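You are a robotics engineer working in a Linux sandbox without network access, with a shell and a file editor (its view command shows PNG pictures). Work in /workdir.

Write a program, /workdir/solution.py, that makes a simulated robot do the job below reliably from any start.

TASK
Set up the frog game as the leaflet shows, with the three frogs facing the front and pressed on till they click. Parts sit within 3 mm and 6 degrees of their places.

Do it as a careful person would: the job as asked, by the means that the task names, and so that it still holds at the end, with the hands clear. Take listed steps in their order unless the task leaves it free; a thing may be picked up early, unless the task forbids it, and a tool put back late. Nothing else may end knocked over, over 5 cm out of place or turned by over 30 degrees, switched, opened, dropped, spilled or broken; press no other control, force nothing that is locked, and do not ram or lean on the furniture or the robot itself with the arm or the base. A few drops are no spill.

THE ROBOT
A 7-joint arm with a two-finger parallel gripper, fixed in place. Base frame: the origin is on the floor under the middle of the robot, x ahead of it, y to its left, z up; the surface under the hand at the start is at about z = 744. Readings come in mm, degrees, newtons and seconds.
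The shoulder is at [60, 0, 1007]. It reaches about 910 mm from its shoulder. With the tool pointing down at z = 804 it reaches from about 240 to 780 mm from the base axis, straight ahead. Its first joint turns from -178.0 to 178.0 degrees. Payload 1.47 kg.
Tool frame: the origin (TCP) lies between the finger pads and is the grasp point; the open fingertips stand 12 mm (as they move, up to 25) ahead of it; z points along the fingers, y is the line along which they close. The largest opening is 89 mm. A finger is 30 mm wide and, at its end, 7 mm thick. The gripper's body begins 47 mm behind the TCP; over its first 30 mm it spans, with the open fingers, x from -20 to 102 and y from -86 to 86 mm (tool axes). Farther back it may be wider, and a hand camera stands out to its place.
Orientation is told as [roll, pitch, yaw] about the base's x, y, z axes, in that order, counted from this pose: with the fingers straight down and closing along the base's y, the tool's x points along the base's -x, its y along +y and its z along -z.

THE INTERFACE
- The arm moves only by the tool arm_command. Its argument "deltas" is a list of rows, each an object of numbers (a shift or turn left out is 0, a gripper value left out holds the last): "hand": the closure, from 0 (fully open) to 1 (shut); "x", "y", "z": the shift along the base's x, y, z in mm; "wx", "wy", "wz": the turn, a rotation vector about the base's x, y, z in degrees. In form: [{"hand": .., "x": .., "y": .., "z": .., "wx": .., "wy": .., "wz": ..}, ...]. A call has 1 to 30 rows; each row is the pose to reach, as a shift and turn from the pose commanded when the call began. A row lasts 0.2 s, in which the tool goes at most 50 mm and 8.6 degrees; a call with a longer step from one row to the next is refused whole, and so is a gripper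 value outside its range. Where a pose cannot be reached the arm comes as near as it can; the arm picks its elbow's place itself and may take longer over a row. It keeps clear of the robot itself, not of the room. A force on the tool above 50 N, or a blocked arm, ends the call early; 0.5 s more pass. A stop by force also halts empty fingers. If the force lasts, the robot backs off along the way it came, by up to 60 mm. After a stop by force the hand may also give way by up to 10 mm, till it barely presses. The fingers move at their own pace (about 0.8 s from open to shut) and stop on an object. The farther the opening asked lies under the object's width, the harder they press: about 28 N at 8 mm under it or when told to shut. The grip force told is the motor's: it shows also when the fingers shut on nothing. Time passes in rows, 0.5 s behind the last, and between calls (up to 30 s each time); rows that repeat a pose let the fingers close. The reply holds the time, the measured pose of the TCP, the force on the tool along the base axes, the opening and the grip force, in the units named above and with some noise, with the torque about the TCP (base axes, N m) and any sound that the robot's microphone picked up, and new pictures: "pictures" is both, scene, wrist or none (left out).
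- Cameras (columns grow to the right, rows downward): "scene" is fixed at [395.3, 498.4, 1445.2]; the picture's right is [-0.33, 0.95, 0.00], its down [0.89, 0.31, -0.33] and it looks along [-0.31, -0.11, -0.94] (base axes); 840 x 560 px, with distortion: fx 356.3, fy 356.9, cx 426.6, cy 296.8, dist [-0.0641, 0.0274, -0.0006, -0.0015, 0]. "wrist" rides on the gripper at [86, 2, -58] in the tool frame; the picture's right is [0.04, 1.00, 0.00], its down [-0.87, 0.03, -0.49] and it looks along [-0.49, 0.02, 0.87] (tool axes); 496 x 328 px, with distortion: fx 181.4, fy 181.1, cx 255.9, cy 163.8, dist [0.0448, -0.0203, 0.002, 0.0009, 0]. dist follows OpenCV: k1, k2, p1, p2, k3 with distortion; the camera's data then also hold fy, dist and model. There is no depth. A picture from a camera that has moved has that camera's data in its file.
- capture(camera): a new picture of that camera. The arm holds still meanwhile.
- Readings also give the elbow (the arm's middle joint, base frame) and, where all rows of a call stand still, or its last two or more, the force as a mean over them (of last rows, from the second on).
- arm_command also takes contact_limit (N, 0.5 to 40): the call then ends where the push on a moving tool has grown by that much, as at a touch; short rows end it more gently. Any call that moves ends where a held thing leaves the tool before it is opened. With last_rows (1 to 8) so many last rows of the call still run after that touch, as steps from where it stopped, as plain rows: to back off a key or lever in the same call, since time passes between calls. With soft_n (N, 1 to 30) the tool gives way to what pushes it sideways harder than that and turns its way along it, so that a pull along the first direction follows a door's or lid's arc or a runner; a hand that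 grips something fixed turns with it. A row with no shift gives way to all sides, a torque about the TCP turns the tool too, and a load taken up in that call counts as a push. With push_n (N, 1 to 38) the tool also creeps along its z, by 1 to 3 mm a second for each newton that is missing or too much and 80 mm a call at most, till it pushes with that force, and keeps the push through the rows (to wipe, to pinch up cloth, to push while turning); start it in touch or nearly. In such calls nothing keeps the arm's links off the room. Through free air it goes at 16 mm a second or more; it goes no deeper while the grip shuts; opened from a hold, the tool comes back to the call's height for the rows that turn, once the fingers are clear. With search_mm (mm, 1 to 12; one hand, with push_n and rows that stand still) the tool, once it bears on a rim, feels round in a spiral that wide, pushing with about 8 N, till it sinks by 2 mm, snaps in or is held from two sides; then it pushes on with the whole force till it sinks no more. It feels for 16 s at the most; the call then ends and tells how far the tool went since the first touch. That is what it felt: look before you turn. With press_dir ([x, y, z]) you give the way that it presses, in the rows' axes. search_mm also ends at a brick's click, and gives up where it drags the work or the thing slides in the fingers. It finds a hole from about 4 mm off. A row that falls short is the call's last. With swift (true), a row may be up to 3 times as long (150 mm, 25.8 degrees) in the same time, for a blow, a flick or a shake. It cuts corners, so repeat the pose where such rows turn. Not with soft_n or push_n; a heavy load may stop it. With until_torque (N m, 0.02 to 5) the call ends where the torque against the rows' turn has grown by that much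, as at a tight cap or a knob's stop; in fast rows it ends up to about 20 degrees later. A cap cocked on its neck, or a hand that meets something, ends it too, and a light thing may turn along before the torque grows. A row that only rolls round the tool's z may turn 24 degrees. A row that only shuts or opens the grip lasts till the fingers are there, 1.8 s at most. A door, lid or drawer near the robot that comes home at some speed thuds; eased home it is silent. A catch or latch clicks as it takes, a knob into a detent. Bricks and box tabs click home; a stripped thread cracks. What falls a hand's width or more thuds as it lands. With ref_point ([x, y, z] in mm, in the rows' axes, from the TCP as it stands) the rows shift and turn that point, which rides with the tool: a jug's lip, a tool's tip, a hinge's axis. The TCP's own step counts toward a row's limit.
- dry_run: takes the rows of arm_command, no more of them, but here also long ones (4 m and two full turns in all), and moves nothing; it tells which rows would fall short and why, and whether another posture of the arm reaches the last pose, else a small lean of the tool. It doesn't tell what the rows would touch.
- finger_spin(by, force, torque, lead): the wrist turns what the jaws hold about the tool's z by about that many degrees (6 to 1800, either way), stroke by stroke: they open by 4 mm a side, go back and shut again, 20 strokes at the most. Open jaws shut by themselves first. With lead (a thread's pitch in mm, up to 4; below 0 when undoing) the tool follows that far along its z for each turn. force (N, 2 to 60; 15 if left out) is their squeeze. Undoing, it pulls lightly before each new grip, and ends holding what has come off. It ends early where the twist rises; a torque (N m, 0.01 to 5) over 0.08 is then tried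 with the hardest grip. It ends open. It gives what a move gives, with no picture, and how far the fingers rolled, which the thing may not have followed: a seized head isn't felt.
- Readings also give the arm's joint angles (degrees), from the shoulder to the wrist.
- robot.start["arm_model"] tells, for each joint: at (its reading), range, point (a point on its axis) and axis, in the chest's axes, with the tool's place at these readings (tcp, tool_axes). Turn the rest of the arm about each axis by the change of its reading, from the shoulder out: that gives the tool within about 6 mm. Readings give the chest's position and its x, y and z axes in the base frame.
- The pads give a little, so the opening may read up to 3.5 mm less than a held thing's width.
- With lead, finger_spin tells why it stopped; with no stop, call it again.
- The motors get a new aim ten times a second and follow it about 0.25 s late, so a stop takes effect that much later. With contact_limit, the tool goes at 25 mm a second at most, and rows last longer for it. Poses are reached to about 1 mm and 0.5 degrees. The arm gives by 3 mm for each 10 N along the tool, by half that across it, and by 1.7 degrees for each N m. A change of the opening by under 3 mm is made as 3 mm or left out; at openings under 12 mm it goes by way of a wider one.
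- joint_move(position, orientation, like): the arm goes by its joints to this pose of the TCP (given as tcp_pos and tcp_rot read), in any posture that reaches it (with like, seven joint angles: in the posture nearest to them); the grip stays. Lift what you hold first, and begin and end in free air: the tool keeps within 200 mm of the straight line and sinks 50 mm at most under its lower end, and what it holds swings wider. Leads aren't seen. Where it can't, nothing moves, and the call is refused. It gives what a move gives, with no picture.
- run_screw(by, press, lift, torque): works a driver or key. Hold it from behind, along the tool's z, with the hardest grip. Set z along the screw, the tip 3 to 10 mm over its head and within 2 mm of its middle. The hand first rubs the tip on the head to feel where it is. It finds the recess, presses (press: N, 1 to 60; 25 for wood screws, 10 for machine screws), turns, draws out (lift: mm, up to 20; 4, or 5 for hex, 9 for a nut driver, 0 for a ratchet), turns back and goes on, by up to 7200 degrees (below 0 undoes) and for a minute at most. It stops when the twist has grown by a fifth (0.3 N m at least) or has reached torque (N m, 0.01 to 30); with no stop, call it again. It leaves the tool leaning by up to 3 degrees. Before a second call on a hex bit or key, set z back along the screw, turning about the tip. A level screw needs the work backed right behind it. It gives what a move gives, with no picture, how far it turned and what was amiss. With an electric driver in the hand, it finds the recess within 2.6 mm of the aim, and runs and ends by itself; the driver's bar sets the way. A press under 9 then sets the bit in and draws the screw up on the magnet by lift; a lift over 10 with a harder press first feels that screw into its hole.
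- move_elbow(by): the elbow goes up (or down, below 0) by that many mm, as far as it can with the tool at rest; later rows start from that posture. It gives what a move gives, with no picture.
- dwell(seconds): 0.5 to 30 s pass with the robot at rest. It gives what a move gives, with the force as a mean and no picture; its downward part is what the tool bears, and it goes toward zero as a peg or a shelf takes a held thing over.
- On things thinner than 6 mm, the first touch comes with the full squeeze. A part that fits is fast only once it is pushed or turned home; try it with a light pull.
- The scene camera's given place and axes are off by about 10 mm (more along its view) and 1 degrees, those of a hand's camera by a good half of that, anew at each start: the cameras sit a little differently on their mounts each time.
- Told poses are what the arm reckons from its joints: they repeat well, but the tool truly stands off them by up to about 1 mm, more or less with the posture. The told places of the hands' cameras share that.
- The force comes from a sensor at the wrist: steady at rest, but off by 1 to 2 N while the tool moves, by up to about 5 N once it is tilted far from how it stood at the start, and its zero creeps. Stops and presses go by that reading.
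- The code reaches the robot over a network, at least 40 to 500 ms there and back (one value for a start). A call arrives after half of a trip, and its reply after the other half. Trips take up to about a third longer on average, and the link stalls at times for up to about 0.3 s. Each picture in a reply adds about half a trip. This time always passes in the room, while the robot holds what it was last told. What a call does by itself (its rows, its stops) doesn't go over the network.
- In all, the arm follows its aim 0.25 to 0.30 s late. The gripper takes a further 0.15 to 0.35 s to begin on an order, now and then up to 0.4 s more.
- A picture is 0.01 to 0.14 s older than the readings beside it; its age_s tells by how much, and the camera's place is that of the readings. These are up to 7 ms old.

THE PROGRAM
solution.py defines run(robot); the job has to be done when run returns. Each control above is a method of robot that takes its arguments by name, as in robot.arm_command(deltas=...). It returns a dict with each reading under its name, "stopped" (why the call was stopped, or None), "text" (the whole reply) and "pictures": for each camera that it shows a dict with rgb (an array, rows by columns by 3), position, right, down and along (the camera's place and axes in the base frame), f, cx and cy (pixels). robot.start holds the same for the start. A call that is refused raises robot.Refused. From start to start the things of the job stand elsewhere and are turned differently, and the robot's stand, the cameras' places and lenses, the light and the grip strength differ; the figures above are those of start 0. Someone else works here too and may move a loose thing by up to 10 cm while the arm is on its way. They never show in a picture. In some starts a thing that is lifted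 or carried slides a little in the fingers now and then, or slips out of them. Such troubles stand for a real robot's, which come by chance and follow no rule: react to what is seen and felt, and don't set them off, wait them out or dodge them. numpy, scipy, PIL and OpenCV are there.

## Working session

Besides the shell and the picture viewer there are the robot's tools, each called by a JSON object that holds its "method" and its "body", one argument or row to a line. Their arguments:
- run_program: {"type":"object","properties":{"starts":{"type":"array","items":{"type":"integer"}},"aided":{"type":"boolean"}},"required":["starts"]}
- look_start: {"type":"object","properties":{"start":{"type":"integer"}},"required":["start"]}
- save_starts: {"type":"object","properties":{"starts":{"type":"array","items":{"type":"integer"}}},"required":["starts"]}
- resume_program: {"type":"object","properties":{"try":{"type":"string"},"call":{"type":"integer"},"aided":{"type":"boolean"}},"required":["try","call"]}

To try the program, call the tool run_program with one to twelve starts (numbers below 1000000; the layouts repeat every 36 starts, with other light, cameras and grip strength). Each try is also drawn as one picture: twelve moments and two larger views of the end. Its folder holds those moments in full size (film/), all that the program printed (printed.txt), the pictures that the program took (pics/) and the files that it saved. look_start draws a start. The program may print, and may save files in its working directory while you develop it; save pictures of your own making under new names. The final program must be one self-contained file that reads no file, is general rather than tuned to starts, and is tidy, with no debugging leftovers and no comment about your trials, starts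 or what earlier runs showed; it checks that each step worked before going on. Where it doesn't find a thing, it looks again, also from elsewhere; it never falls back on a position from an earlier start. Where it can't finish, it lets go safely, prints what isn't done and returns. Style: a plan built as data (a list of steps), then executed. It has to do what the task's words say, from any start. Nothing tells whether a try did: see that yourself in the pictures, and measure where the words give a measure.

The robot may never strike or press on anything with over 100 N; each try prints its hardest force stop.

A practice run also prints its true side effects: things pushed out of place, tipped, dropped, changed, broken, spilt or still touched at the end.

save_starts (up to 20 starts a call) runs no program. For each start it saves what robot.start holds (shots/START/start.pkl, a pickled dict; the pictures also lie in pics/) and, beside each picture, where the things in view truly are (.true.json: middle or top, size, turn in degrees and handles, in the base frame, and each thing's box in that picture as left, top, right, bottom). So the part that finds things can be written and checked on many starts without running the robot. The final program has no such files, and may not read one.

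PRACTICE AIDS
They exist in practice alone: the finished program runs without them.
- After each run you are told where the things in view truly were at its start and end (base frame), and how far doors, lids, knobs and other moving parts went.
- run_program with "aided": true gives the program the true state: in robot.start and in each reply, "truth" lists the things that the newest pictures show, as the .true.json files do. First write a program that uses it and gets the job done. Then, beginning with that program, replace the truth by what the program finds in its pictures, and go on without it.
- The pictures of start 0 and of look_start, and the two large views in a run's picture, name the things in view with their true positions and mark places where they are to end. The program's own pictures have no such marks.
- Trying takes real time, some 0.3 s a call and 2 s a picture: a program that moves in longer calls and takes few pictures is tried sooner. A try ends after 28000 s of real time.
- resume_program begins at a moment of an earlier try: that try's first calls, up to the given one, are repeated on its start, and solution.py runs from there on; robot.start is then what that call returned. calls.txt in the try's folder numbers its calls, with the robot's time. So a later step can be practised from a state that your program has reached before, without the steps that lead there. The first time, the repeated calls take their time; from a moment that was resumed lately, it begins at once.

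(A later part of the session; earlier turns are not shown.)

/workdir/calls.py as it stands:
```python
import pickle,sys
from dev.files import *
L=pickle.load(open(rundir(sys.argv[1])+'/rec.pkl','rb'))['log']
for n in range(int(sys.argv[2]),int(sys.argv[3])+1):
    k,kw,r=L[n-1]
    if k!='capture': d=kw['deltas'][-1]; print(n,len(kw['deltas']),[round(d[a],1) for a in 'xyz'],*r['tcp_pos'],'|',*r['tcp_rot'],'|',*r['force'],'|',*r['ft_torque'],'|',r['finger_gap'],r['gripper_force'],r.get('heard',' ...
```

```bash
cd /workdir && cat src/60_planner.py
```

```text
# ---------------------------------------------------------------- ways, viewpoints and grips

HEADROOM = 68  # the hand travels at least this high, over any loose part
STRETCH = 700  # the wrist easily gets this far from the shoulder


@dataclass(eq=False)
class Grip:
    pose: np.ndarray          # of the tool, in the part's frame
    width: float
    gap: float                # the opening with which the fingers come and go
    cost: float
    scoop: np.ndarray = None  # where the tool starts if it has to tip the part up first

    def on(self, place):
        """Where the open hand goes for a part in that place."""
        return place @ (self.pose if self.scoop is None or place[2, 2] > 0.9 else self.scoop)


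def grips(shape, floors, makeshift=False):
    """The best grip from each direction that keeps the fingertips over some floors, given as (up, height of the origin).

    Makeshift grips may also be slanted, shallow or off to one side.
    """
    found, bulk = [], np.vstack([shape.points] + [box(*shape.blocks[0])] * bool(shape.holder))
    for face, angle in itertools.product(shape.faces, range(-180, 180, 15)):
        axis, width, middle = face.axis, face.width, np.vstack(face.patches).mean(0)
        across = turn(axis, angle) @ unit(np.cross(np.eye(3)[np.abs(axis).argmin()], axis))
        along = np.cross(across, axis)
        if any(along @ up > -0.3 or abs(axis @ up) > 0.3 + makeshift for up, _ in floors):
            continue
        tips = middle + patch((-16, 16, 17), (-16, 30, 47), 0)[:, :2] @ [across, along]

        def beside(points, half_width, behind, ahead):
            offsets = points - tips[:, None]
            return (np.abs(offsets @ across) < half_width) & (offsets @ along > behind) & (offsets @ along < ahead)

        cover = np.prod([beside(points, 13.5, -35, -0.5).mean(1) for points in face.patches], axis=0) ** (1 / len(face.patches))
        cover -= 0.003 * np.abs((tips - middle) @ across) + 0.001 * np.abs((tips - middle) @ along - 12)
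        cover[beside(bulk[np.abs((bulk - middle) @ axis) > width / 2 + 0.8], 18, -100, 2).any(1)] = 0
        cover[beside(bulk, 30, -200, -62).any(1)] = 0
        for up, height in floors:
            corner = max(12.5 * abs(across @ up), 15.5 * abs(across @ up) + 3 * along @ up) + (width / 2 + 12) * abs(axis @ up)
            cover[tips @ up + height - corner < 2.5] = 0
        leanings = (0 * along, across, -across, -along)[:1 + 3 * makeshift] * int(cover.max() > 0.25)
        for i in {np.where(cover > 0.25, cover + 0.04 * tips @ leaning, -np.inf).argmax() for leaning in leanings}:
            tool = pose(tips[i] - along * fingertip(width - 2), np.transpose([across, axis, along]))
            found += [Grip(tool @ pose(rot=rot), width, width + spare, face.cost + 2 * (1 - cover[i]) + 6 / spare) for rot in EITHER_WAY for spare in (14, 7)]
    return found


def brims(shape):
    """Frames on a flat part's top edge, with z pointing out and y to either side."""
    x, z, slope = shape.brim
    return [pose((x, 0, z), turn(Y, -slope) @ rot) for rot in EITHER_WAY]


def scoops(shape):
    """Grips for a flat part whose top edge stands over a ledge: one finger goes under it at a slant and tips it up."""
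    width, gap, depth, slant = shape.faces[0].width, 36, 15, 33
    tools = [pose((fingertip(gap) - depth) * Z, DOWN @ rot) for rot in EITHER_WAY]
    under = pose(-width / 2 * Y, turn(X, -slant)) @ pose((gap / 2 - 2.5) * Y)
    return [Grip(brim @ tool, width, gap, 3, brim @ under @ tool) for brim in brims(shape) for tool in tools]


def stances(thing):
    """How a small part can be set down: much as it lies, upright or, if it is on its head, tipped so that it settles upright."""
    shape, up = thing.shape, thing.pose[2, :3]
    nearest = min(shape.rests, key=lambda down: unit(down) @ up)
    tipped = [turn(X, 36) @ -Z] if up[1] + up[2] < -0.9 else []
    return list(shape.resting([nearest, -Z] + tipped))


@dataclass
class Transfer:
    """One pick and place."""
    source: np.ndarray
    grip: Grip
    destination: np.ndarray
    final: bool
    cost: float

    def __lt__(self, other):
        return self.cost < other.cost


class Planner:
    def __init__(self, start):
        self.kinematics = Kinematics(start)
        self.floor = ROUGH_TABLE + 90
        self.scene = None
        self.tried = []  # the points from and to which parts have been slid

    def room(self, tools, joints, blocks, apart_from=(), held=None):
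        """For each tool pose, how far the hand, the forearm and a held part stay from the things and from the floor."""
        pivots = self.kinematics.forward(joints)[1]
        forearm = pivots[:, 5:6] + (pivots[:, 3:4] - pivots[:, 5:6]) * np.array([[0], [0.25], [0.5]])
        parts = [solids(tools, blocks), (forearm, np.broadcast_to(np.eye(3), forearm.shape + (3,)), np.full(forearm.shape, 55.0))]
        parts += [solids(pose(-sag * Z) @ tools @ held.pose, held.shape.blocks) for sag in (0, 12)] if held else []
        moving = tuple(np.concatenate(column, axis=1) for column in zip(*parts))
        return clearance(moving, self.scene.obstacles(*apart_from)) if self.scene else np.full(len(tools), 30), lowest(moving) - self.floor

    def check(self, tools, blocks, held=None):
        """Joint angles, clearance and height for each tool pose; the clearance is far below zero where it is out of reach."""
        tools = np.array(tools)
        joints, reached = self.kinematics.solve(tools)
        room, height = self.room(tools, joints, blocks, held=held)
        return joints, np.where(reached, room, -99), height

    def exits(self, tool, posture, rise, blocks, held):
        """Ways from a pose, up to a corner and straight on into free air, as (length, corner, last pose, its joint angles)."""
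        inward, corner = unit((self.kinematics.shoulder - tool[:3, 3]) * (1, 1, 0)), shifted(tool, rise * Z)
        needed = np.clip(self.check([tool], blocks, held)[1][0] - 0.5, -20, 8) - rise / 20
        ways = [between(tool, corner, 25, 90) + between(corner, shifted(corner, up * Z + back), 25, 90)
                for up in (0, 40, 90, 150, 220) for back in (0 * Z, 25 * inward, 90 * inward, -70 * inward, -60 * tool[:3, 2])]
        results = (np.split(column, np.cumsum([len(way) for way in ways])) for column in self.check(np.concatenate(ways), blocks, held))
        return [(apart(tool, way[-1])[0], corner, way[-1], joints[-1]) for way, joints, room, height in zip(ways, *results)
                if room.min() > needed and room[-1] > 18 and height[-1] > HEADROOM + 2 and np.abs(joints - posture)[:, 6].max() < 180]

    def route(self, start, joints_now, end, blocks, held):
        """The waypoints of a clear way out into free air and across by the joints, and those of the approach to the end."""
        (joints_then,), (reached,) = self.kinematics.solve([end])
        outs, ins = [(-1, start, start, joints_now)], []
        for rise in (0, 30, 60) * int(reached):
            outs += self.exits(start, joints_now, rise, blocks, held)
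            ins += self.exits(end, joints_then, rise, blocks, held)
            for (_, *out, a), (_, corner, last, b) in sorted(itertools.product(outs, ins), key=lambda pair: pair[0][0] + pair[1][0]):
                joints = np.linspace(a, b, int(np.abs((b - a) / (1.5, 1.5, 3, 2, 5, 4, 7)).max()) + 2)
                tools = self.kinematics.forward(joints)[0]
                room, height = self.room(tools, joints, blocks, held=held)
                if room.min() > 16 and height.min() > HEADROOM:
                    return [*out, out[-1], *tools[2:-2:2], last], [corner, end]
        raise NoWay("there is no clear way")

    def camera_pose(self, eye, azimuth, roll, tilt):
        """The tool pose that puts the hand camera at a point; without roll the camera is on the far side of the hand."""
        rot = turn(Z, azimuth + 180 + roll) @ turn(Y, tilt) @ DOWN
        return pose(eye - rot @ CAMERA, rot)

    def vantage(self, thing, joints_now, earlier, blocks):
        """A nearby tool pose with a clear view of a thing, from another side than the earlier views."""
        point, radius = thing.centre, thing.shape.radius
        azimuth, tools, distances = heading(point - self.kinematics.shoulder), [], []
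        for roll, tilt, farther in itertools.product(range(-150, 151, 30), (-15, 5, 25, 45, 60), (0, 60, 130)):
            tool = self.camera_pose(point, azimuth, roll, tilt)
            tools.append(shifted(tool, tool[:3, :3] @ GAZE * -(150 + 0.6 * radius + farther)))
            distances.append(farther)
        joints, room, height = self.check(tools, blocks)
        costs = np.abs(joints - joints_now).max(1) / 120 + np.array(distances) / 80 + awkwardness(joints)
        costs[(room < 22) | (height < HEADROOM + 3)] = np.inf
        spread = disc(*point[:2], 0.8 * radius, point[2], 8)
        for i in np.flatnonzero(np.isfinite(costs)):
            eye = apply(tools[i], CAMERA)
            costs[i] += 4 * hidden(eye, spread, self.scene.obstacles(thing)).mean()
            costs[i] -= 4 * min([np.linalg.norm(unit(eye - point) - unit(view.eye - point)) for view in earlier] + [0.75])
        if np.isinf(costs.min()):
            raise NoWay("there is no place to look from")
        return tools[costs.argmin()]

    def costs(self, thing, places, choices):
        """What each grip costs with the thing in each place: infinite where the hand can't come, go and lift."""
        out = np.full((len(places), len(choices)), np.inf)
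        for column, grip in enumerate(choices):
            tools = np.array([grip.on(place) for place in places])
            blocks = hand_blocks(grip.gap, grip.width - 2 if grip.scoop is None else grip.gap)
            ways = np.array([[shifted(tool, shift) for shift in (0, -22 * tool[:3, 2], -45 * tool[:3, 2], 20 * Z, 45 * Z)] for tool in tools])
            fine = lowest(solids(tools, blocks)) > self.floor
            if fine.any():
                joints, reached = self.kinematics.solve(ways[fine].reshape(-1, 4, 4))
                fine[fine] = reached = reached.reshape(-1, 5).all(1)
            if fine.any():
                joints = joints.reshape(-1, 5, 7)[reached]
                room, height = (column.reshape(-1, 5).min(1) for column in self.room(
                    ways[fine].reshape(-1, 4, 4), joints.reshape(-1, 7), blocks, [thing]))
                lean = np.degrees(np.arccos(np.clip(-tools[fine, 2, 2], -1, 1)))
                cost = (lean / 50) ** 2 + 0.5 * (lean > 5) + 2 / np.maximum(room, 0.5) + awkwardness(joints[:, 0])
                out[fine, column] = np.where((room > 1) & (height > 1), cost, np.inf)
        return out

    def free_spots(self, thing, count):
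        """Places on the table with room around them, in easy reach and not far from the thing."""
        scene = self.scene
        points = scene.grid[::5, ::5][scene.inset[::5, ::5] > 45 + thing.shape.radius]
        reach = np.linalg.norm((points - self.kinematics.shoulder)[:, :2], axis=1)
        probes = solids(np.array([pose(point) for point in points]), np.array([[(0, 0, 0), (0, 0, 10.0)]]))
        worth = clearance(probes, scene.obstacles(thing), 80 + thing.shape.radius)
        worth = np.where(worth > thing.shape.radius + 20, worth, -np.inf)
        worth -= np.maximum(np.abs(reach - 520) - 110, 0) + 0.08 * np.linalg.norm(points - thing.centre, axis=1)
        while count and np.isfinite(worth.max()):
            spot, count = points[worth.argmax()], count - 1
            worth[np.linalg.norm(points - spot, axis=1) < 110] = -np.inf
            yield spot

    def ledges(self, thing):
        """Free poses in which a flat part lies on a holder or the base, with its top edge standing over the side."""
        shape = thing.shape
        brim = max(brims(shape), key=lambda frame: (thing.pose @ frame)[2, 1])
        for platform, yaw, aside in itertools.product(self.scene.platforms, np.arange(0, 360, 22.5), range(-125, 126, 25)):
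            x, y, top = platform.shape.blocks[0, 1]
            surface = patch((-x, x, 60), (-y, y, 60), 0) @ turn(Z, yaw)
            rim = surface[np.abs(surface[:, 0] - aside) < 16, 1].min(initial=999) - 13 - shape.radius / 20
            edge = platform.pose @ pose(rot=turn(Z, yaw)) @ pose((aside, rim, top + shape.faces[0].width / 2), turn(X, 90))
            place = edge @ inverse(brim)
            bearing = np.vstack([apply(place, shape.centre) + disc(0, 0, 4 + shape.radius / 16), apply(edge, rect(0, 0, 66, 0, -62))])
            if platform.is_under(bearing).all() and clearance(solids(place[None], shape.blocks), self.scene.obstacles(thing, platform))[0] > 8:
                yield place

    def stops(self, thing):
        """Poses in which a part can be set down for a new grip."""
        shape, up = thing.shape, thing.pose[2, :3]
        if not shape.holder:
            return [pose(spot, turn(Z, yaw)) @ stance for spot in self.free_spots(thing, 3) for stance in stances(thing) for yaw in range(0, 360, 30)]
        berths = [slot for i, slot in enumerate(self.scene.slots_for(shape)) if i in shape.berths and self.scene.vacant(slot)]
        return [slot @ pose(rot=rot) for slot in berths for rot in EITHER_WAY] + (list(self.ledges(thing)) if up[2] < 0.9 else [])

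    def cheapest(self, thing, goals, choices, stops):
        """The first move of the cheapest way to one of the goals with these grips and stops."""
        if not choices:
            return Transfer(None, None, None, False, np.inf)
        sources = thing.shape.alike(thing.pose)
        first, taking = np.split(self.costs(thing, sources + goals + stops, choices), [len(sources)])
        giving = np.where(np.outer([place[2, 2] < 0.9 for place in goals + stops], [grip.scoop is not None for grip in choices]), np.inf, taking)
        giving[:len(goals)] += [10 * (1 + grip.pose[2, 2]) + 100 * abs(grip.pose[2, 1]) for grip in choices]
        handling = np.array([grip.cost for grip in choices]) + 1
        to_go = np.r_[np.zeros(len(goals)), np.full(len(stops), np.inf)]
        for _ in range(3):
            by_grip = handling + (giving + to_go[:, None]).min(0)
            to_go[len(goals):] = (taking + by_grip).min(1)[len(goals):]
        source, grip = np.unravel_index((first + by_grip).argmin(), first.shape)
        end = (giving[:, grip] + to_go).argmin()
        return Transfer(sources[source], choices[grip], (goals + stops)[end], end < len(goals), first[source, grip] + by_grip[grip])

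    def floor_of(self, thing):
        """Which way is up for a part, and how high its origin is over what it lies on."""
        bottom = apply(thing.pose, thing.shape.points)[:, 2].min()
        return thing.pose[2, :3], thing.pose[2, 3] - np.clip(bottom + 2, self.scene.table, self.scene.ground(thing.centre))

    def transfer(self, thing, goal, may_regrip=True):
        """The next move of a part: straight to the goal, else by way of a new grip, else with makeshift grips."""
        shape = thing.shape
        lying, upright = self.floor_of(thing), (Z, 0 if shape.holder else shape.raised)
        for regrip, makeshift, good_enough in ((False, False, 6), (True, False, np.inf), (True, True, np.inf))[:1 + 2 * may_regrip]:
            choices = grips(shape, [lying, upright], makeshift)
            if regrip and thing.pose[2, 2] < 0.98:
                choices += grips(shape, [lying], makeshift) + grips(shape, [upright])
                if shape.holder:
                    choices += scoops(shape) * int(thing.pose[2, 2] < 0.9)
                else:
                    choices += [grip for tipped in stances(thing)[2:] for grip in grips(shape, [lying, (tipped[2, :3], tipped[2, 3])], True)]
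            best = self.cheapest(thing, shape.alike(goal), choices, self.stops(thing) if regrip else [])
            if best.cost < good_enough:
                break
        return best

    def aside(self, thing):
        """The move that sets a small part down on a free spot, lying as it does now."""
        up, height = self.floor_of(thing)
        goals = [pose(spot + height * Z, turn(Z, yaw) @ thing.pose[:3, :3]) for spot in self.free_spots(thing, 2) for yaw in range(0, 360, 45)]
        return self.cheapest(thing, goals, grips(thing.shape, [(up, height)], True), [])

    def haul(self, holder):
        """A small shift and turn of a holder that brings all its parts within reach, if one is needed and there is room for it."""
        load = self.scene.with_load(holder)
        moves = np.array([np.r_[length * turn(Z, way)[:, 0], yaw * Z] for length in (0, 20, 38) for way in range(0, 360, 20)
                          for yaw in (0, -7, 7, -14, 14, -21, 21)])
        changes = np.array([[nudged(holder.pose, share * move) for move in moves] for share in (0.5, 1)]) @ inverse(holder.pose)
        wrists = np.array([apply(part.pose, patch((-65, 65, 5), 0, 0)) for part in load])
        stretch = np.array([np.linalg.norm((apply(change, wrists) - self.kinematics.shoulder)[..., :2], axis=-1).min(1).max() for change in changes[1]])
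        room = np.min([clearance(solids(stack @ part.pose, part.shape.blocks), self.scene.obstacles(*load)) for part in load for stack in changes], axis=0)
        costs = np.maximum(stretch, STRETCH - 15) + np.linalg.norm(moves * (1, 1, 1, 2, 2, 2), axis=1) / 5
        best = np.where(room >= min(room[0], 8), costs, np.inf).argmin()
        return changes[1, best] if stretch[0] > STRETCH and best else None

    def slides(self, thing):
        """Level shifts that take a part to where it is easier to grip, the best first; one that stands on edge should go sideways."""
        scene, shape, (up, height) = self.scene, thing.shape, self.floor_of(thing)
        (centres, axes, halves), floor = scene.obstacles(thing), thing.pose[2, 3] - height
        higher = centres[:, 2] + (np.abs(axes[:, 2]) * halves).sum(1) > floor + 4
        shifts, costs = [], []
        for yaw, length in itertools.product(range(0, 360, 15), (15, 40, 80, 130)[:4 if shape.holder else 3]):
            shift = length * turn(Z, yaw)[:, 0]
            places, end = np.array([thing.pose] + between(thing.pose, shifted(thing.pose, shift), 6, 90)), thing.centre + shift
            room = clearance(solids(places, shape.blocks), (centres[higher], axes[higher], halves[higher]), 40.0)
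            around = end + disc(0, 0, 10 + min(0.7 * shape.radius, 40))
            if room.min() > min(room[0], 2) - 3 and scene.on_map(scene.inset, around[None]).min() > 15 and scene.ground(around).min() > floor - 4:
                strain = max(abs(np.linalg.norm((end - self.kinematics.shoulder)[:2]) - 520) - 110, 0)
                stale = any(np.linalg.norm(end - point) < 12 + length / 4 for point in self.tried)
                costs.append(strain / 3 + length / 10 + 100 * stale - room[-1] - bool(shape.holder) * min(abs(shift @ thing.pose[:3, 1]), 60))
                shifts.append(shift)
        if shifts:
            gripping = self.costs(thing, [shifted(thing.pose, shift) for shift in shifts], grips(shape, [(up, height)]))
            costs -= 30 * np.log1p(np.isfinite(gripping).sum(1))
        return [shifts[i] for i in np.argsort(costs)]

    def stroke(self, thing):
        """A pose in which the shut fingertips lie on a part, and a shift by which they can draw it into the open."""
        spot, points = apply(thing.pose, thing.shape.faces[0].patches[0].mean(0)), apply(thing.pose, thing.shape.points)
        spot[2] = points[np.linalg.norm((points - spot)[:, :2], axis=1) < 24, 2].max(initial=spot[2] + 5)
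        rots = [turn(Z, side) @ turn(Y, lean) @ turn(Z, roll) @ DOWN
                for lean, sides in ((0, [0]), (20, range(0, 360, 60)), (40, range(0, 360, 45))) for side in sides for roll in range(0, 360, 45)]
        touches = [Grip(pose(rot=rot) @ pose(-fingertip(0) * Z), 2, 0, 0) for rot in rots]
        for shift in self.slides(thing)[:10]:
            costs = self.costs(thing, [pose(spot + share * shift) for share in (0, 0.5, 1)], touches).sum(0)
            if np.isfinite(costs.min()):
                self.tried += [thing.centre, thing.centre + shift]
                return touches[costs.argmin()].on(pose(spot)), shift
        raise Trouble(f"the fingers can't get at the {thing.shape.name}")


def awkwardness(joints):
    """A cost for an elbow near the camera mast, a stretched arm, a straight wrist and joints near their ends."""
    return (np.maximum((joints[:, [0, 3, 5]] - (88, 45, 30)) / (12, -25, -20), 0) ** 2).sum(1) + ((joints[:, [4, 6]] / 158) ** 8).sum(1)
```

```bash
cd /workdir && cat src/70_game.py src/80_plan.py src/90_run.py
```

```text
# ---------------------------------------------------------------- looking and handling

class Game:
    """The robot at work on the game."""

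    def __init__(self, robot):
        self.robot, self.arm, self.planner = robot, Arm(robot), Planner(robot.start)
        self.mount = np.eye(4)  # how the hand camera sits against its told pose
        self.scene = None
        self.part = None        # the part that was picked up last
        self.held = None        # how it sits in the tool frame, while it is in the fingers
        self.origin = None      # the transfer with which it was picked up
        self.reaches = Counter()  # how often the hand has gone for each part without getting hold of it
        self.hauled = set()       # the names of the holders that have been drawn nearer
        self.surveys = 0

    def look(self):
        view = View(self.robot.capture(camera="wrist")["pictures"]["wrist"], self.arm.pose, self.arm.gap, self.mount)
        if self.scene:
            self.scene.study(view)
        return view

    def go(self, target, gap=None):
        """Travels to a pose; near other things it feels its way."""
        gaps = self.arm.gap, self.arm.gap if gap is None else gap
        way, approach = self.planner.route(self.arm.aim, self.arm.joints, target, hand_blocks(max(gaps), min(gaps)), self.held)
        may_droop = self.held and self.held.shape.holder and self.origin.source[2, 2] < 0.9
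        self.arm.move(way, gap=gap, **({"contact_limit": 12} if may_droop else {}))
        if not self.held:
            self.unwind()
        if apart(self.arm.aim, target)[0] > 3:
            self.arm.move(approach, contact_limit=7)

    def unwind(self):
        """Brings the elbow back on top if it has wandered off to one side, and there is room for that."""
        (posture,), (reached,) = self.planner.kinematics.solve([self.arm.aim])
        if reached and abs(self.arm.joints[2]) > 40:
            joints = np.linspace(self.arm.joints, posture, 12)
            room, height = self.planner.room(self.planner.kinematics.forward(joints)[0], joints, hand_blocks(self.arm.gap))
            if room.min() > 25 and height.min() > HEADROOM:
                self.arm.take_posture(posture)

    def tour(self, stations):
        """Pictures from those of the camera's (azimuth, distance, height, tilt) stations that can be reached."""
        for azimuth, distance, height, tilt in stations:
            eye = self.planner.kinematics.shoulder * (1, 1, 0) + turn(Z, azimuth) @ (distance, 0, ROUGH_TABLE + height)
            with suppress(NoWay):
                self.go(self.planner.camera_pose(eye, azimuth, 0, tilt), OPEN)
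                yield self.look()

    def inspect(self, thing, count, earlier=()):
        """Makes up a number of close pictures of a thing from different sides."""
        views = list(earlier)
        while len(views) < count:
            self.go(self.planner.vantage(thing, self.arm.joints, views, hand_blocks(self.arm.gap)))
            views.append(self.look())
        return views

    def get_bearings(self):
        """Finds the base, calibrates the camera on it and surveys the table."""
        shoulder, overview = self.planner.kinematics.shoulder, []
        azimuths = sorted(range(-95, 130, 35), key=lambda azimuth: abs(azimuth - heading(self.arm.pose[:3, 3] - shoulder)))
        for view in self.tour((azimuth, distance, 400, tilt) for distance, tilt in ((500, 20), (560, 30)) for azimuth in azimuths):
            overview.append(view)
            views = [view]
            base, scale, mount, agreement = calibrate(views, find_base(view, ROUGH_TABLE + DECK), 0.96, np.eye(4))
            for roll, tilt, distance in ((0, 30, 260), (65, 10, 230), (140, 30, 240), (0, 0, 220), (-65, 40, 250), (-140, 10, 230)):
                if agreement < 0.55:
                    break
                tool = self.planner.camera_pose(base[:3, 3], heading(base[:3, 3] - shoulder), roll, tilt)
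                with suppress(NoWay):
                    self.go(tool @ pose(-distance * GAZE))
                    views.append(self.look())
                    base, scale, mount, agreement = calibrate(views, base, scale, mount)
            if agreement > 0.55 and len(views) > 3:
                self.mount, views = mount, overview[:-1] + views
                for earlier in views:
                    earlier.camera = earlier.told @ mount
                views += self.circuit(base)
                self.planner.scene = self.scene = Scene(base, scale, views)
                self.planner.floor = self.scene.table
                return self.scene.take_stock(views)
        raise Trouble("the game's base is not to be seen")

    def circuit(self, base):
        """Pictures of the table around the base, from other stations each time."""
        middle, rise = heading(base[:3, 3] - self.planner.kinematics.shoulder) + 11 * np.sin(2 * self.surveys), 25 * (self.surveys % 3)
        self.surveys += 1
        return list(self.tour([(middle + side, 490, 290 + rise, 5) for side in (35, 10, -15, -40, -65)]
                              + [(middle + side, 660, 300 + rise, 22) for side in (-58, -38, -18, 5, 35)]))

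    def survey(self, *lost):
        views = self.circuit(self.scene.base.pose) + self.inspect(self.scene.base, 3)
        self.scene.things = self.scene.others(*lost)
        self.scene.track_base(views)
        self.scene.take_stock(views)

    def locate(self, thing, views=(), credit=0):
        """Looks closely at a loose part from two sides, and follows it if it has moved. `credit` speaks for its known pose."""
        for _ in range(3):
            expected = thing.centre
            views = self.inspect(thing, 2, views)
            if self.scene.base.is_under(expected):
                self.scene.track_base(views)
            self.scene.follow_up(thing, views, credit)
            if np.linalg.norm(thing.centre - expected) < 40:
                return
            views, credit = (), 0

    def pick(self, thing, transfer):
        """Takes a last look, grips the part and lifts it clear."""
        grip, name = transfer.grip, thing.shape.name
        if np.isinf(transfer.cost):
            raise Trouble(f"the fingers can't get at the {name}")
        tool = grip.on(transfer.source)
        self.reaches[thing] += 1
        self.go(tool @ pose(-45 * Z), grip.gap)
        seen, rating = self.scene.refit(thing, [self.look()])
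        if rating < 0.2 or np.linalg.norm(seen.centre - thing.centre) > 3.5:
            raise Trouble(f"the {name} has moved")
        self.arm.move([tool], within=(0.9, 0.6), contact_limit=4)
        if grip.scoop is not None:
            tool = shifted(tool, 24 * Z + 4 * tool[:3, 2] * (1, 1, 0))
            self.arm.follow([tool], pace=5)
        self.arm.set_gap(grip.width - 12)
        gap = self.arm.gap
        if abs(gap - grip.width) > 4.5:
            self.release(grip.gap)
            raise Trouble(f"the fingers did not get hold of the {name}")
        self.scene.forget(thing)
        del self.reaches[thing]
        self.part, self.held, self.origin = thing, Thing(thing.shape, inverse(grip.pose)), transfer
        self.arm.move([shifted(tool, (2 * thing.shape.raised + 20) * Z)], contact_limit=9)
        if abs(self.arm.gap - gap) > 3:
            raise Trouble(f"the {name} has slid in the fingers")

    def check_hold(self, view):
        """Sees how the part sits in the fingers by now. Tells whether that is clear."""
        shape, tool, pads = self.held.shape, view.tool, pose(15 * Z)
        part = Thing(shape, tool @ self.held.pose)
        sighting = Sighting(shape, part.centre, [view], self.scene.things)
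        stiffness = in_axes_of(tool, GRIPPED)
        seen, agreement = sighting.fit(part, False, stiffness, 2)
        if agreement < 0.5:
            poses = (shifted(tool @ pads @ pose(rot=turn(Y, angle)) @ inverse(pads) @ self.held.pose, -sag * Z)
                     for sag in (0, 7, 14, 21) for angle in (-32, -16, 0, 16, 32))
            fits = [sighting.fit(Thing(shape, where), False, stiffness, 6) for where in poses]
            seen, agreement = max((fit for fit in fits if fit[1] > agreement + 0.17), default=(seen, agreement),
                                  key=lambda fit: fit[1] - sum(apart(fit[0].pose, part.pose)) / 150)
        if agreement > 0.5 and (np.linalg.norm(seen.centre - part.centre) > 2 or apart(seen.pose, part.pose)[1] > 1 + 50 / shape.radius):
            self.held.pose = inverse(tool) @ seen.pose
        return agreement > 0.4

    def feel_hold(self, place):
        """Stands the held part on its tabs beside the slots, to feel how far it hangs from the fingers."""
        arm = self.arm
        stands = [place @ pose((0, aside, TAB * self.scene.scale)) for aside in (-7, 7)]
        stand = stands[self.planner.check([where @ inverse(self.held.pose) for where in stands], hand_blocks(arm.gap))[1].argmax()]
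        tool = stand @ inverse(self.held.pose)
        arm.move([shifted(tool, 30 * Z)], contact_limit=5)
        if not arm.follow([shifted(tool, -10 * Z)], pace=3, contact_limit=4):
            raise Trouble(f"the {self.held.shape.name} does not touch down")
        tool = shifted(tool, (arm.pose - tool)[2, 3] * Z)
        self.held.pose = inverse(tool) @ stand
        arm.move([shifted(tool, 5 * Z)])

    def put(self, place, travel=None):
        """Lowers the held part into a place, feeling for the opening if need be, and lets go."""
        arm, shape = self.arm, self.held.shape
        tabbed = bool(shape.holder) and place[2, 2] > 0.9
        travel = travel or TAB * tabbed
        for _ in range(4):
            hover = shifted(place @ inverse(self.held.pose), (travel + 30) * Z)
            self.go(hover)
            view = self.look()
            if not self.check_hold(view) and travel and not tabbed:
                raise Trouble(f"the {shape.name} has shifted in the fingers")
            if self.scene.base.is_under(place[:3, 3]):
                place = self.scene.track_base([view], Thing(shape, view.tool @ self.held.pose)) @ place
            if np.any(np.greater(apart(hover, shifted(place @ inverse(self.held.pose), (travel + 30) * Z)), (8, 6))):
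                continue
            if tabbed:
                self.feel_hold(place)
            tool = place @ inverse(self.held.pose)
            if travel:
                arm.move([shifted(tool, (travel + 5) * Z)], within=(0.6, 0.4), contact_limit=5)
            arm.follow([shifted(tool, -4 * Z)], pace=2.5, contact_limit=3.5)
            if SLACK < (arm.pose - tool)[2, 3] < travel - 4:
                arm.follow([shifted(tool, -4 * Z)], pace=2.5, contact_limit=5)
            if travel and (arm.pose - tool)[2, 3] > SLACK:
                arm.follow([arm.aim], rest=2, push_n=8, search_mm=6, press_dir=[0, 0, -1])
            if not travel or (arm.pose - tool)[2, 3] < SLACK:
                return self.let_go(place)
            arm.follow([shifted(tool, ((arm.pose - tool)[2, 3] + 1) * Z)], pace=4)
            arm.move([shifted(tool, (travel + 20) * Z)], contact_limit=9)
        raise Trouble(f"the {shape.name} does not go in")

    def let_go(self, place):
        self.part.pose, self.held = place, None
        self.scene.things.append(self.part)
        self.release(self.origin.grip.gap)

    def release(self, gap):
        """Eases the fingers off, opens them and draws them back."""
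        self.arm.set_gap(self.arm.gap + 3)
        self.arm.set_gap(gap)
        back = between(self.arm.aim, self.arm.aim @ pose(-45 * Z), 12, 90)
        self.arm.follow(itertools.compress(back, self.planner.kinematics.solve(back)[1]), contact_limit=10)

    def reach_for(self, thing, choices):
        """Brings the open fingers round a part that is in its place, with the handiest of some grips, and returns that."""
        costs = self.planner.costs(thing, [thing.pose], choices)[0] + [grip.cost for grip in choices]
        if np.isinf(costs.min()):
            raise Trouble(f"the fingers can't get at the {thing.shape.name}")
        grip = choices[costs.argmin()]
        tool = thing.pose @ grip.pose
        self.go(tool @ pose(-45 * Z), grip.gap)
        self.arm.follow([tool], contact_limit=4)
        if apart(self.arm.pose, tool)[0] > SLACK:
            raise Trouble(f"the fingers don't go over the {thing.shape.name}")
        return grip

    def press(self, frog):
        """Holds a frog by its body, with the fingertips on its hind legs, and bears down till it clicks."""
        arm, shape = self.arm, frog.shape
        if arm.clicked_at(frog.centre):
            return
        width = 0.65 * shape.faces[0].width
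        tcp = (0, 2, shape.saddle + 2 + fingertip(width))
        grip = self.reach_for(frog, [Grip(pose(tcp, turn(Z, yaw) @ DOWN), width, width + 14, 0) for yaw in (90, -90)])
        arm.set_gap(0)
        tool, unloaded = frog.pose @ grip.pose, arm.force[2]
        for _ in range(18):
            if arm.clicked_at(frog.centre) or arm.force[2] - unloaded > 38:
                break
            if arm.follow([shifted(arm.aim, arm.force * (0.6, 0.6, 0) - 3 * Z)], rest=2):
                break
        arm.follow([shifted(tool, (arm.pose - tool)[2, 3] * Z)], pace=8)
        self.release(grip.gap)
        if not arm.clicked_at(frog.centre):
            raise Trouble(f"the {shape.name} did not click")

    def level(self, wheel):
        """Closes the fingers on the wheel's vanes to set them as the leaflet shows.

        The axle tends to roll in its notches, so it is left leaning against one of their walls.
        """
        choices = grips(replace(wheel.shape, faces=wheel.shape.faces[:1]), [(Z, (wheel.centre - self.scene.base.centre)[2])])
        for wall in (1, -1, 1):
            grip = self.reach_for(wheel, [Grip(pose((0, -1.5 * side, -4), turn(X, 2 * side)) @ grip.pose, grip.width, grip.width + 14,
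                                               grip.cost + 9 * (side != wall)) for grip in choices for side in (1, -1)])
            self.arm.set_gap(grip.width - 3)
            self.release(grip.gap)
            if self.is_level(wheel):
                return

    def is_level(self, wheel):
        seen, _ = self.scene.refit(wheel, self.inspect(wheel, 3, [self.look()]))
        return abs(wrap(4 * rotvec((inverse(wheel.pose) @ seen.pose)[:3, :3])[0])) / 4 < 7.8

    def make_room(self, thing):
        """Sets one of a part's nearest neighbours aside, or else draws the part into the open."""
        distances = {other: np.linalg.norm(other.centre - thing.centre) for other in self.scene.loose(*self.scene.shapes.values())}
        for other in sorted(distances, key=distances.get)[1:]:
            if distances[other] < 75 + thing.shape.radius and not other.shape.holder and np.isfinite(self.planner.aside(other).cost):
                self.locate(other)
                transfer = self.planner.aside(other)
                self.pick(other, transfer)
                self.put(transfer.destination)
                return self.locate(other)
        self.draw_out(thing)

    def draw_out(self, thing):
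        """Lays the shut fingertips lightly on a part and slides it along, following it down if it sinks."""
        arm = self.arm
        tool, shift = self.planner.stroke(thing)
        del self.reaches[thing]
        self.go(shifted(tool, 25 * Z), 0)
        for share in (0, 0.25, 0.5, 0.75):
            arm.follow([shifted(arm.aim, (-20 if share else -45) * Z)], pace=3, contact_limit=2.5)
            level = shifted(tool, share * shift + ((arm.pose - tool)[2, 3] - 2) * Z)
            if arm.follow([level, shifted(level, shift / 4), shifted(level, shift / 4 + 4 * Z)], contact_limit=10):
                break
        arm.follow([shifted(arm.aim, (tool[2, 3] + 30 - arm.aim[2, 3]) * Z)], contact_limit=10)

    def draw_holder_near(self, thing):
        """Uses a part as a handle to slide its holder a little nearer, if the slots behind it are out of reach."""
        arm, planner = self.arm, self.planner
        for holder in self.scene.holders:
            slotted = any(apart(slot, thing.pose)[0] < SLACK for slot in holder.slots)
            change = planner.haul(holder) if slotted and holder.shape.name not in self.hauled else None
            if change is not None:
                choices = grips(replace(thing.shape, faces=thing.shape.faces[:1]), [(Z, 0)])
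                costs = planner.costs(thing, [change @ thing.pose], choices)[0]
                grip = self.reach_for(thing, [replace(grip, cost=grip.cost + cost) for grip, cost in zip(choices, costs)])
                self.hauled.add(holder.shape.name)
                arm.set_gap(grip.width - 12)
                in_hand = inverse(arm.pose) @ holder.pose
                with suppress(Dropped):
                    arm.follow(between(arm.aim, change @ arm.aim, 4, 2), contact_limit=12)
                self.scene.carry(holder, arm.pose @ in_hand)
                self.release(grip.gap)
                self.locate(thing)

    def bring(self, step):
        """Takes the handiest of the step's parts to its place, setting it down for a new grip where needed."""
        shape = self.scene.shapes[step.shape]
        if shape in self.scene.missing():
            self.survey()
        if self.scene.claim(step):
            return
        if not self.scene.loose(shape):
            raise Trouble(f"no {shape.name} is to be seen")
        in_the_way = {thing: bool(self.scene.base.is_under(thing.centre)) for thing in self.scene.loose(shape)}
        thing = min(in_the_way, key=lambda part: self.planner.transfer(part, self.scene.goal(step), in_the_way[part]).cost - 100 * in_the_way[part])
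        self.locate(thing)
        self.draw_holder_near(thing)
        for _ in range(5):
            transfer = self.planner.transfer(thing, self.scene.goal(step))
            if np.isinf(transfer.cost) or self.reaches[thing] > 1:
                self.make_room(thing)
                self.locate(thing)
                continue
            self.pick(thing, transfer)
            self.put(transfer.destination, step.travel * transfer.final)
            self.locate(thing, [self.look()], credit=0.15 * transfer.final)
            if self.scene.claim(step):
                return
        raise Trouble(f"the {shape.name} does not come to sit in its place")

    def perform(self, step):
        if not self.scene.claim(step):
            self.bring(step)
        if step.finish:
            step.finish(self, self.scene.placed[step])

    def recover(self, trouble):
        """Frees the hand after a mishap: a part goes back where it came from, and one that has slipped out is looked for."""
        arm = self.arm
        if not self.held:
            return self.release(arm.gap + 3)
        if not isinstance(trouble, Dropped):
            with suppress(Dropped):
                return self.put_back()
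        last = arm.pose @ self.held.pose
        self.let_go(shifted(last, (self.scene.ground(last[:3, 3]) + self.part.shape.raised - last[2, 3]) * Z))
        self.survey(self.part)

    def put_back(self):
        """Returns the held part to where it came from or, failing that, sets it down right below."""
        try:
            self.put(self.origin.source)
        except Dropped:
            raise
        except Trouble:
            self.arm.follow([shifted(self.arm.aim, (self.scene.table - self.arm.aim[2, 3]) * Z)], contact_limit=4)
            self.let_go(self.arm.pose @ self.held.pose)

    def review(self):
        """Looks over the game from three sides, and closely at doubtful parts. Returns the steps that have to be done again."""
        scene, undone = self.scene, []
        views = self.inspect(scene.base, 3)
        scene.track_base(views)
        for step, thing in list(scene.placed.items()):
            covered = hidden(thing.centre + 300 * Z, thing.centre[None], scene.obstacles(thing))[0]
            if not covered and not self.arm.clicked_at(thing.centre) and scene.refit(thing, views)[1] < 0.3:
                del scene.placed[step]
                with suppress(Trouble):
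                    self.locate(thing, credit=0.15)
            if not scene.claim(step) or thing.shape.spins and not self.is_level(thing):
                undone.append(step)
        return undone

    def withdraw(self):
        """Takes the hand high above the table."""
        azimuth = heading(self.arm.pose[:3, 3] - self.planner.kinematics.shoulder)
        next(self.tour((azimuth + side, 480, 400, 10) for side in (0, -25, 25, -50, 50)), None)


# ---------------------------------------------------------------- the plan

@dataclass(eq=False)
class Step:
    stage: int             # its number on the leaflet; within a stage the order is free
    title: str
    shape: Shape
    place: np.ndarray      # on the base
    travel: float          # how far the part slides down into its place
    finish: object = None  # what is done to the part once it is there


PLAN = [
    Step(2, "green frog on the left", SMALL_FROG, pose((*PEGS[0], 0)), 10, Game.press),
    Step(2, "green frog on the right", SMALL_FROG, pose((*PEGS[2], 0)), 10, Game.press),
    Step(2, "gold frog in the middle", LARGE_FROG, pose((*PEGS[1], 0)), 10, Game.press),
    Step(3, "paddle wheel in its cradle", WHEEL, pose((0, -40, 26.5)), 24, Game.level),
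    Step(4, "arch on the left", ARCH, pose((-75, -25, 0)), TAB),
    Step(4, "arch on the right", ARCH, pose((75, -25, 0)), TAB),
    Step(5, "lower gold ring on the left post", GOLD_RING, pose((*POSTS[0], 0)), 36),
    Step(5, "lower silver ring on the right post", SILVER_RING, pose((*POSTS[1], 0)), 36),
    Step(5, "upper gold ring on the left post", GOLD_RING, pose((*POSTS[0], 10)), 26),
    Step(5, "upper silver ring on the right post", SILVER_RING, pose((*POSTS[1], 10)), 26),
    Step(6, "back board", BACK_BOARD, pose((0, 102, 0)), TAB),
    Step(7, "side board on the left", SIDE_BOARD, pose((-146, 10, 0), turn(Z, 90)), TAB),
    Step(7, "side board on the right", SIDE_BOARD, pose((146, 10, 0), turn(Z, 90)), TAB),
]

ATTEMPTS = 4


def attempt(game, step):
    """Tries a step a few times. Tells whether it is done."""
    for _ in range(ATTEMPTS):
        try:
            game.perform(step)
            return True
        except Trouble as trouble:
            print(f"{step.title}: {trouble}")
            with suppress(Trouble):
                game.recover(trouble)
    return False


def execute(game, plan):
    """Works through the steps, coming back to a failed one before the next stage or layer. Returns those that are not done."""
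    undone = []
    for _, steps in itertools.groupby(plan, lambda step: (step.stage, step.place[2, 3])):
        failed = [step for step in steps if not attempt(game, step)]
        undone += [step for step in failed if not attempt(game, step)]
    return undone


def run(robot):
    game, undone = Game(robot), PLAN
    try:
        game.get_bearings()
        undone = execute(game, PLAN)
        undone += execute(game, game.review())
    except Trouble as trouble:
        print(trouble)
    with suppress(Trouble):
        game.withdraw()
    print("Not done: " + ", ".join(step.title for step in undone) if undone else "The game is set up.")
```

```bash
cd /workdir && cat dev/t_rests.py; python3 lg.py 036/1114 | cut -c1-200 | tail -50
```

```text
from dev.layout import *
import os
from multiprocessing import Pool
def one(a):
    n,k,i,yaw=a; sc,P=layout(n,k); S=sc.shapes[PLAN[k].shape]; t=sc.loose(S)[0]; rest=list(S.resting())[i]
    t.pose=pose(np.r_[t.centre[:2],sc.table],turn(Z,yaw))@rest
    if rest[2,2]<-.6: t.pose[2,3]-=4.5
    return '%d %s %s yaw%d:'%(n,S.name,rest[2,:3].round(1),yaw)+chain(P,t)
rng=np.random.default_rng(int(sys.argv[1]))
J=[(rng.integers(36),k,i,rng.integers(360)) for k in map(int,sys.argv[2:]) for i in eval(os.environ.get('I','range(1,len(PLAN[k].shape.rests))'))]
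cv2.setNumThreads(1)
with Pool(2) as p:
    for s in p.imap(one,J): print(s,flush=True)
##### 036_start1114
[35] == green frog on the right
[39] hunt green frog [554. 229. 759.] yaw-35 up[ 0. -0.7 -0.7] 0.63 <err [-1.1 -1.7] top-1.5 y0.0 t136/136>
[39] pick cost 15.0 lean 1>1 axis x final False width 34.6 gap 48.6
[49] let go: off [-0.2 3.6 2.7 -0.1 -0.3 -0.1] F [-0.4 -0.2 0.1]
[55] refit/follow_up green frog [-0.1 -0.5 0.7 0. 0. 0.1] 0.25 <err [-0.5 -0.8] top2.5 y0.0 t136/136>
[55] hunt green frog [631. -17. 762.] yaw-61 up[-0. -0.7 -0.7] 0.33 <err [-0.1 -0.6] top2.0 y0.0 t136/136>
[55] pick cost 14.6 lean 1>1 axis x final False width 34.6 gap 48.6
[65] HOLD True [ 0. 2.4 -0.2 -0.4 0. 0. ] <err [-1.2 -0.7] top0.3 y0.0 t137/135>
[72] refit/follow_up green frog [ 0.5 -0.9 1.2 0. 0. 0.1] 0.29 <err [-0.6 -0. ] top2.4 y0.0 t136/136>
[72] hunt green frog [631. -17. 762.] yaw-61 up[-0. -0.7 -0.7] 0.41 <err [-0.9 -0.3] top1.6 y0.0 t136/136>
[72] pick cost 14.6 lean 1>1 axis x final False width 34.6 gap 48.6
[88] refit/follow_up green frog [ 0.2 -1.1 1.2 0. -0. 0. ] 0.27 <err [0.4 0.3] top2.5 y0.0 t136/136>
[88] hunt green frog [631. -17. 762.] yaw-60 up[-0. -0.7 -0.7] 0.29 <err [ 0.6 -0. ] top2.0 y0.0 t136/136>
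[88] pick cost 14.6 lean 1>1 axis x final False width 34.6 gap 48.6
[91] refit/pick green frog [ 1. -1.4 1.5 0. 0. 0. ] 0.26 <err [2.9 0.1] top1.9 y0.0 t136/136>
[97] HOLD True [-0. 2.1 0.8 -0.2 0. 0. ] <err [-1.1 0. ] top-0.4 y0.0 t136/135>
[104] refit/follow_up green frog [-0.1 -0.3 0.5 0. -0.1 -0. ] 0.23 <err [-0.7 0. ] top2.5 y0.0 t136/136>
[104] hunt green frog [630. -18. 762.] yaw-60 up[-0. -0.7 -0.7] 0.30 <err [-0.3 -0.5] top1.9 y0.0 t136/136>
[104] pick cost 14.6 lean 1>1 axis x final False width 34.6 gap 48.6
[113] HOLD True [ 0.3 1.7 0.9 -0.2 0. 0. ] <err [-1.4 -1.6] top-0.6 y0.0 t136/135>
[120] refit/follow_up green frog [ 0.5 -0.4 0.5 0. -0. -0. ] 0.25 <err [-1.4 -1.7] top2.5 y0.0 t136/136>
[120] hunt green frog [630. -17. 762.] yaw-60 up[ 0. -0.7 -0.7] 0.31 <err [-1.1 -1.7] top1.8 y0.0 t136/136>
[120] TROUBLE the green frog does not come to sit in its place
[127] refit/follow_up green frog [-0.7 0.2 -0. 0. -0.1 -0.1] 0.36 <err [-1.6 -1.2] top1.7 y0.0 t136/136>
[127] hunt green frog [630. -17. 762.] yaw-59 up[-0. -0.7 -0.7] 0.35 <err [-1.4 -1.2] top2.1 y0.0 t136/136>
[127] pick cost 13.0 lean 31>69 axis x final False width 34.0 gap 48.0
[136] fit/check_hold 1 [0.1 0.4 0.4 0.7 0. 0. ] 0.57 <err [ -0.6 -11.9] top-4.5 y-0.1 t36/35>
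[143] refit/follow_up green frog [ 0.3 -0.4 -0.3 0. 0. -0.1] 0.24 <err [-0.4 5.3] top10.5 y-0.1 t36/0>
[143] hunt green frog [670. 93. 758.] yaw1 up 0.74 <err [ 0.3 -1.1] top-0.5 y0.7 t0/0>
[158] SEARCH row 3: the held thing left the tool [-1.0, 2.8, 3.3] F [4.4, -1.6, 3.0]
[158] TROUBLE it slipped out of the fingers
[158] let go: off [ 0.2 -0.1 22.9 0. 0. 0. ] F [ 4.4 -1.6 3. ]
[188] hunt green frog [426. 382. 829.] yaw-32 up 0.56 <err [ 0.7 -0.2] top-0.6 y0.1 t0/0>
[204] wheel tilt [0]
[204] END real 597s cpu 155s {
```

```bash
cd /workdir && grep -n "" runs/036_start1114/dev.txt | awk -F'[][]' '$2>=136' | cut -c1-220 | head -50; python3 calls.py 036/1114 144 160 | cut -c1-220
```

```text
66:[136]   fit/check_hold 1 [0.1 0.4 0.4 0.7 0.  0. ] 0.57 <err [ -0.6 -11.9] top-4.5 y-0.1 t36/35> 
67:[137]     3.5 row 15: touch    F [-0.3, 0.0, 0.7]
68:[137]   let go: off [ 0.9 -0.1  0.6 -0.  -0.   0. ] F [-0.3  0.   0.7]
69:[143]   refit/follow_up green frog [ 0.3 -0.4 -0.3  0.   0.  -0.1] 0.24 <err [-0.4  5.3] top10.5 y-0.1 t36/0>
70:[143]   hunt green frog [670.  93. 758.] yaw1 up 0.74 <err [ 0.3 -1.1] top-0.5 y0.7 t0/0>
71:[143]   pick cost 2.6 lean 0>0 axis x final True width 34.6 gap 48.6
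72:[146]   refit/pick green frog [ 0.4  0.   0.   0.  -0.   0.1] 0.74 <err [ 0.7 -1.1] top-0.4 y0.7 t0/0>
73:[149]   held gap 34.4
74:[152]   fit/check_hold 1 [ 0.6  0.4  1.4 -0.   0.  -0. ] 0.82 <err [-1.  -1.4] top-0.8 y0.5 t0/0> 
75:[152]   fit/track_base 1 [ 0.5 -0.4  0.  -0.   0.   0. ] 0.98  <err [ 0.5 -1. ] top-35.4 y0.2 t0/0>
76:[157]     3.5 row 3: touch    F [1.4, 0.1, 2.8]
77:[158]     SEARCH row 3: the held thing left the tool   [-1.0, 2.8, 3.3] F [4.4, -1.6, 3.0]
78:[158] TROUBLE it slipped out of the fingers
79:[158]   let go: off [ 0.2 -0.1 22.9  0.   0.   0. ] F [ 4.4 -1.6  3. ]
80:[188]   fit/track_base 4 [ 0.1 -0.3 -0.1 -0.  -0.  -0.1] 0.98  <err [ 0.2 -0.7] top-35.5 y0.1 t0/0>
81:[188]   hunt green frog [426. 382. 829.] yaw-32 up 0.56 <err [ 0.7 -0.2] top-0.6 y0.1 t0/0>
82:[188] STOCK 13 views; missing [] leaflet [473. 612. 778.] yaw-47 up[ 0.  -0.6  0.8] board holder [150. 639. 753.] yaw28 up arch holder [505. 138. 753.] yaw153 up
83:[188] == green frog on the right
84:[198]       snap   F [-0.6, -0.3, 26.2]
85:[204] wheel tilt [0]
86:[204] END real 597s cpu 155s {'arm_command': 407, 'n_arm_command': 143, 'capture': 37, 'n_capture': 61}
144 6 [-3.0, 15.1, -6.9] 669.6 93.3 855.8 | 0.2 0.0 -89.3 | -0.1 0.4 0.4 | -0.04 0.01 0.0 | 48.1 0.1 
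145 3 [0.0, 0.0, -40.0] 669.9 93.3 815.4 | 0.2 0.1 -89.3 | -0.1 -0.1 0.4 | 0.02 0.01 0.0 | 48.1 0.0 
147 3 [-0.0, 0.0, -45.0] 670.3 93.4 770.3 | 0.2 0.1 -89.3 | -0.2 0.1 0.6 | -0.01 -0.01 0.0 | 48.1 0.0 
148 1 [0.0, 0.0, 0.0] 670.3 93.4 770.4 | 0.2 0.1 -89.3 | -0.3 -0.1 0.8 | 0.02 0.01 0.0 | 34.4 27.4 
149 2 [0.0, 0.0, 20.0] 669.9 93.5 790.1 | 0.2 0.1 -89.3 | 0.1 -0.1 -0.3 | 0.02 0.03 -0.01 | 34.4 28.2 
150 18 [-243.7, 288.6, 130.4] 426.3 382.5 920.4 | 0.1 0.1 -122.5 | -0.2 0.0 -0.4 | 0.01 -0.01 -0.01 | 34.4 28.0 
151 3 [0.0, 0.0, -40.0] 426.0 382.1 880.1 | 0.1 0.0 -122.5 | 0.0 0.0 -0.1 | 0.01 0.02 0.0 | 34.4 28.3 
153 2 [0.0, 0.0, -25.0] 426.5 382.4 855.1 | 0.1 0.1 -122.5 | 0.0 -0.1 -0.3 | 0.03 0.03 0.0 | 34.4 28.1 
154 2 [0.2, -0.1, 0.7] 426.8 382.6 856.7 | 0.1 0.1 -123.0 | 0.2 -0.3 2.6 | -0.01 0.01 0.0 | 33.1 22.0 
155 2 [-0.1, -0.3, -0.9] 427.8 382.7 858.6 | -0.1 0.4 -123.1 | 1.3 0.5 4.2 | 0.0 -0.13 0.01 | 32.0 24.7 
156 2 [-1.1, -0.4, -2.8] 427.6 383.2 858.4 | 0.4 -0.1 -122.4 | 0.9 0.2 8.4 | -0.04 -0.15 0.01 | 32.0 24.7 
157 10 [-0.9, -0.9, -21.6] 427.6 382.6 859.3 | 0.3 -0.3 -122.5 | 1.4 0.1 2.8 | -0.02 -0.07 0.0 | 31.1 23.1 
158 3 [0.0, 0.0, 0.0] 426.6 385.0 863.7 | 0.6 -0.3 -120.1 | 4.4 -1.6 3.0 | -0.03 -0.16 0.01 | 23.6 2.4 
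159 1 [0.0, 0.0, 0.0] 426.6 384.5 863.4 | 0.6 -0.3 -120.0 | -0.1 -0.4 0.5 | 0.06 0.02 0.0 | 26.5 0.0 
160 1 [0.0, 0.0, 0.0] 426.7 384.5 863.5 | 0.6 -0.3 -120.0 | -0.1 -0.1 0.4 | 0.03 0.02 -0.01 | 48.4 0.0 
```

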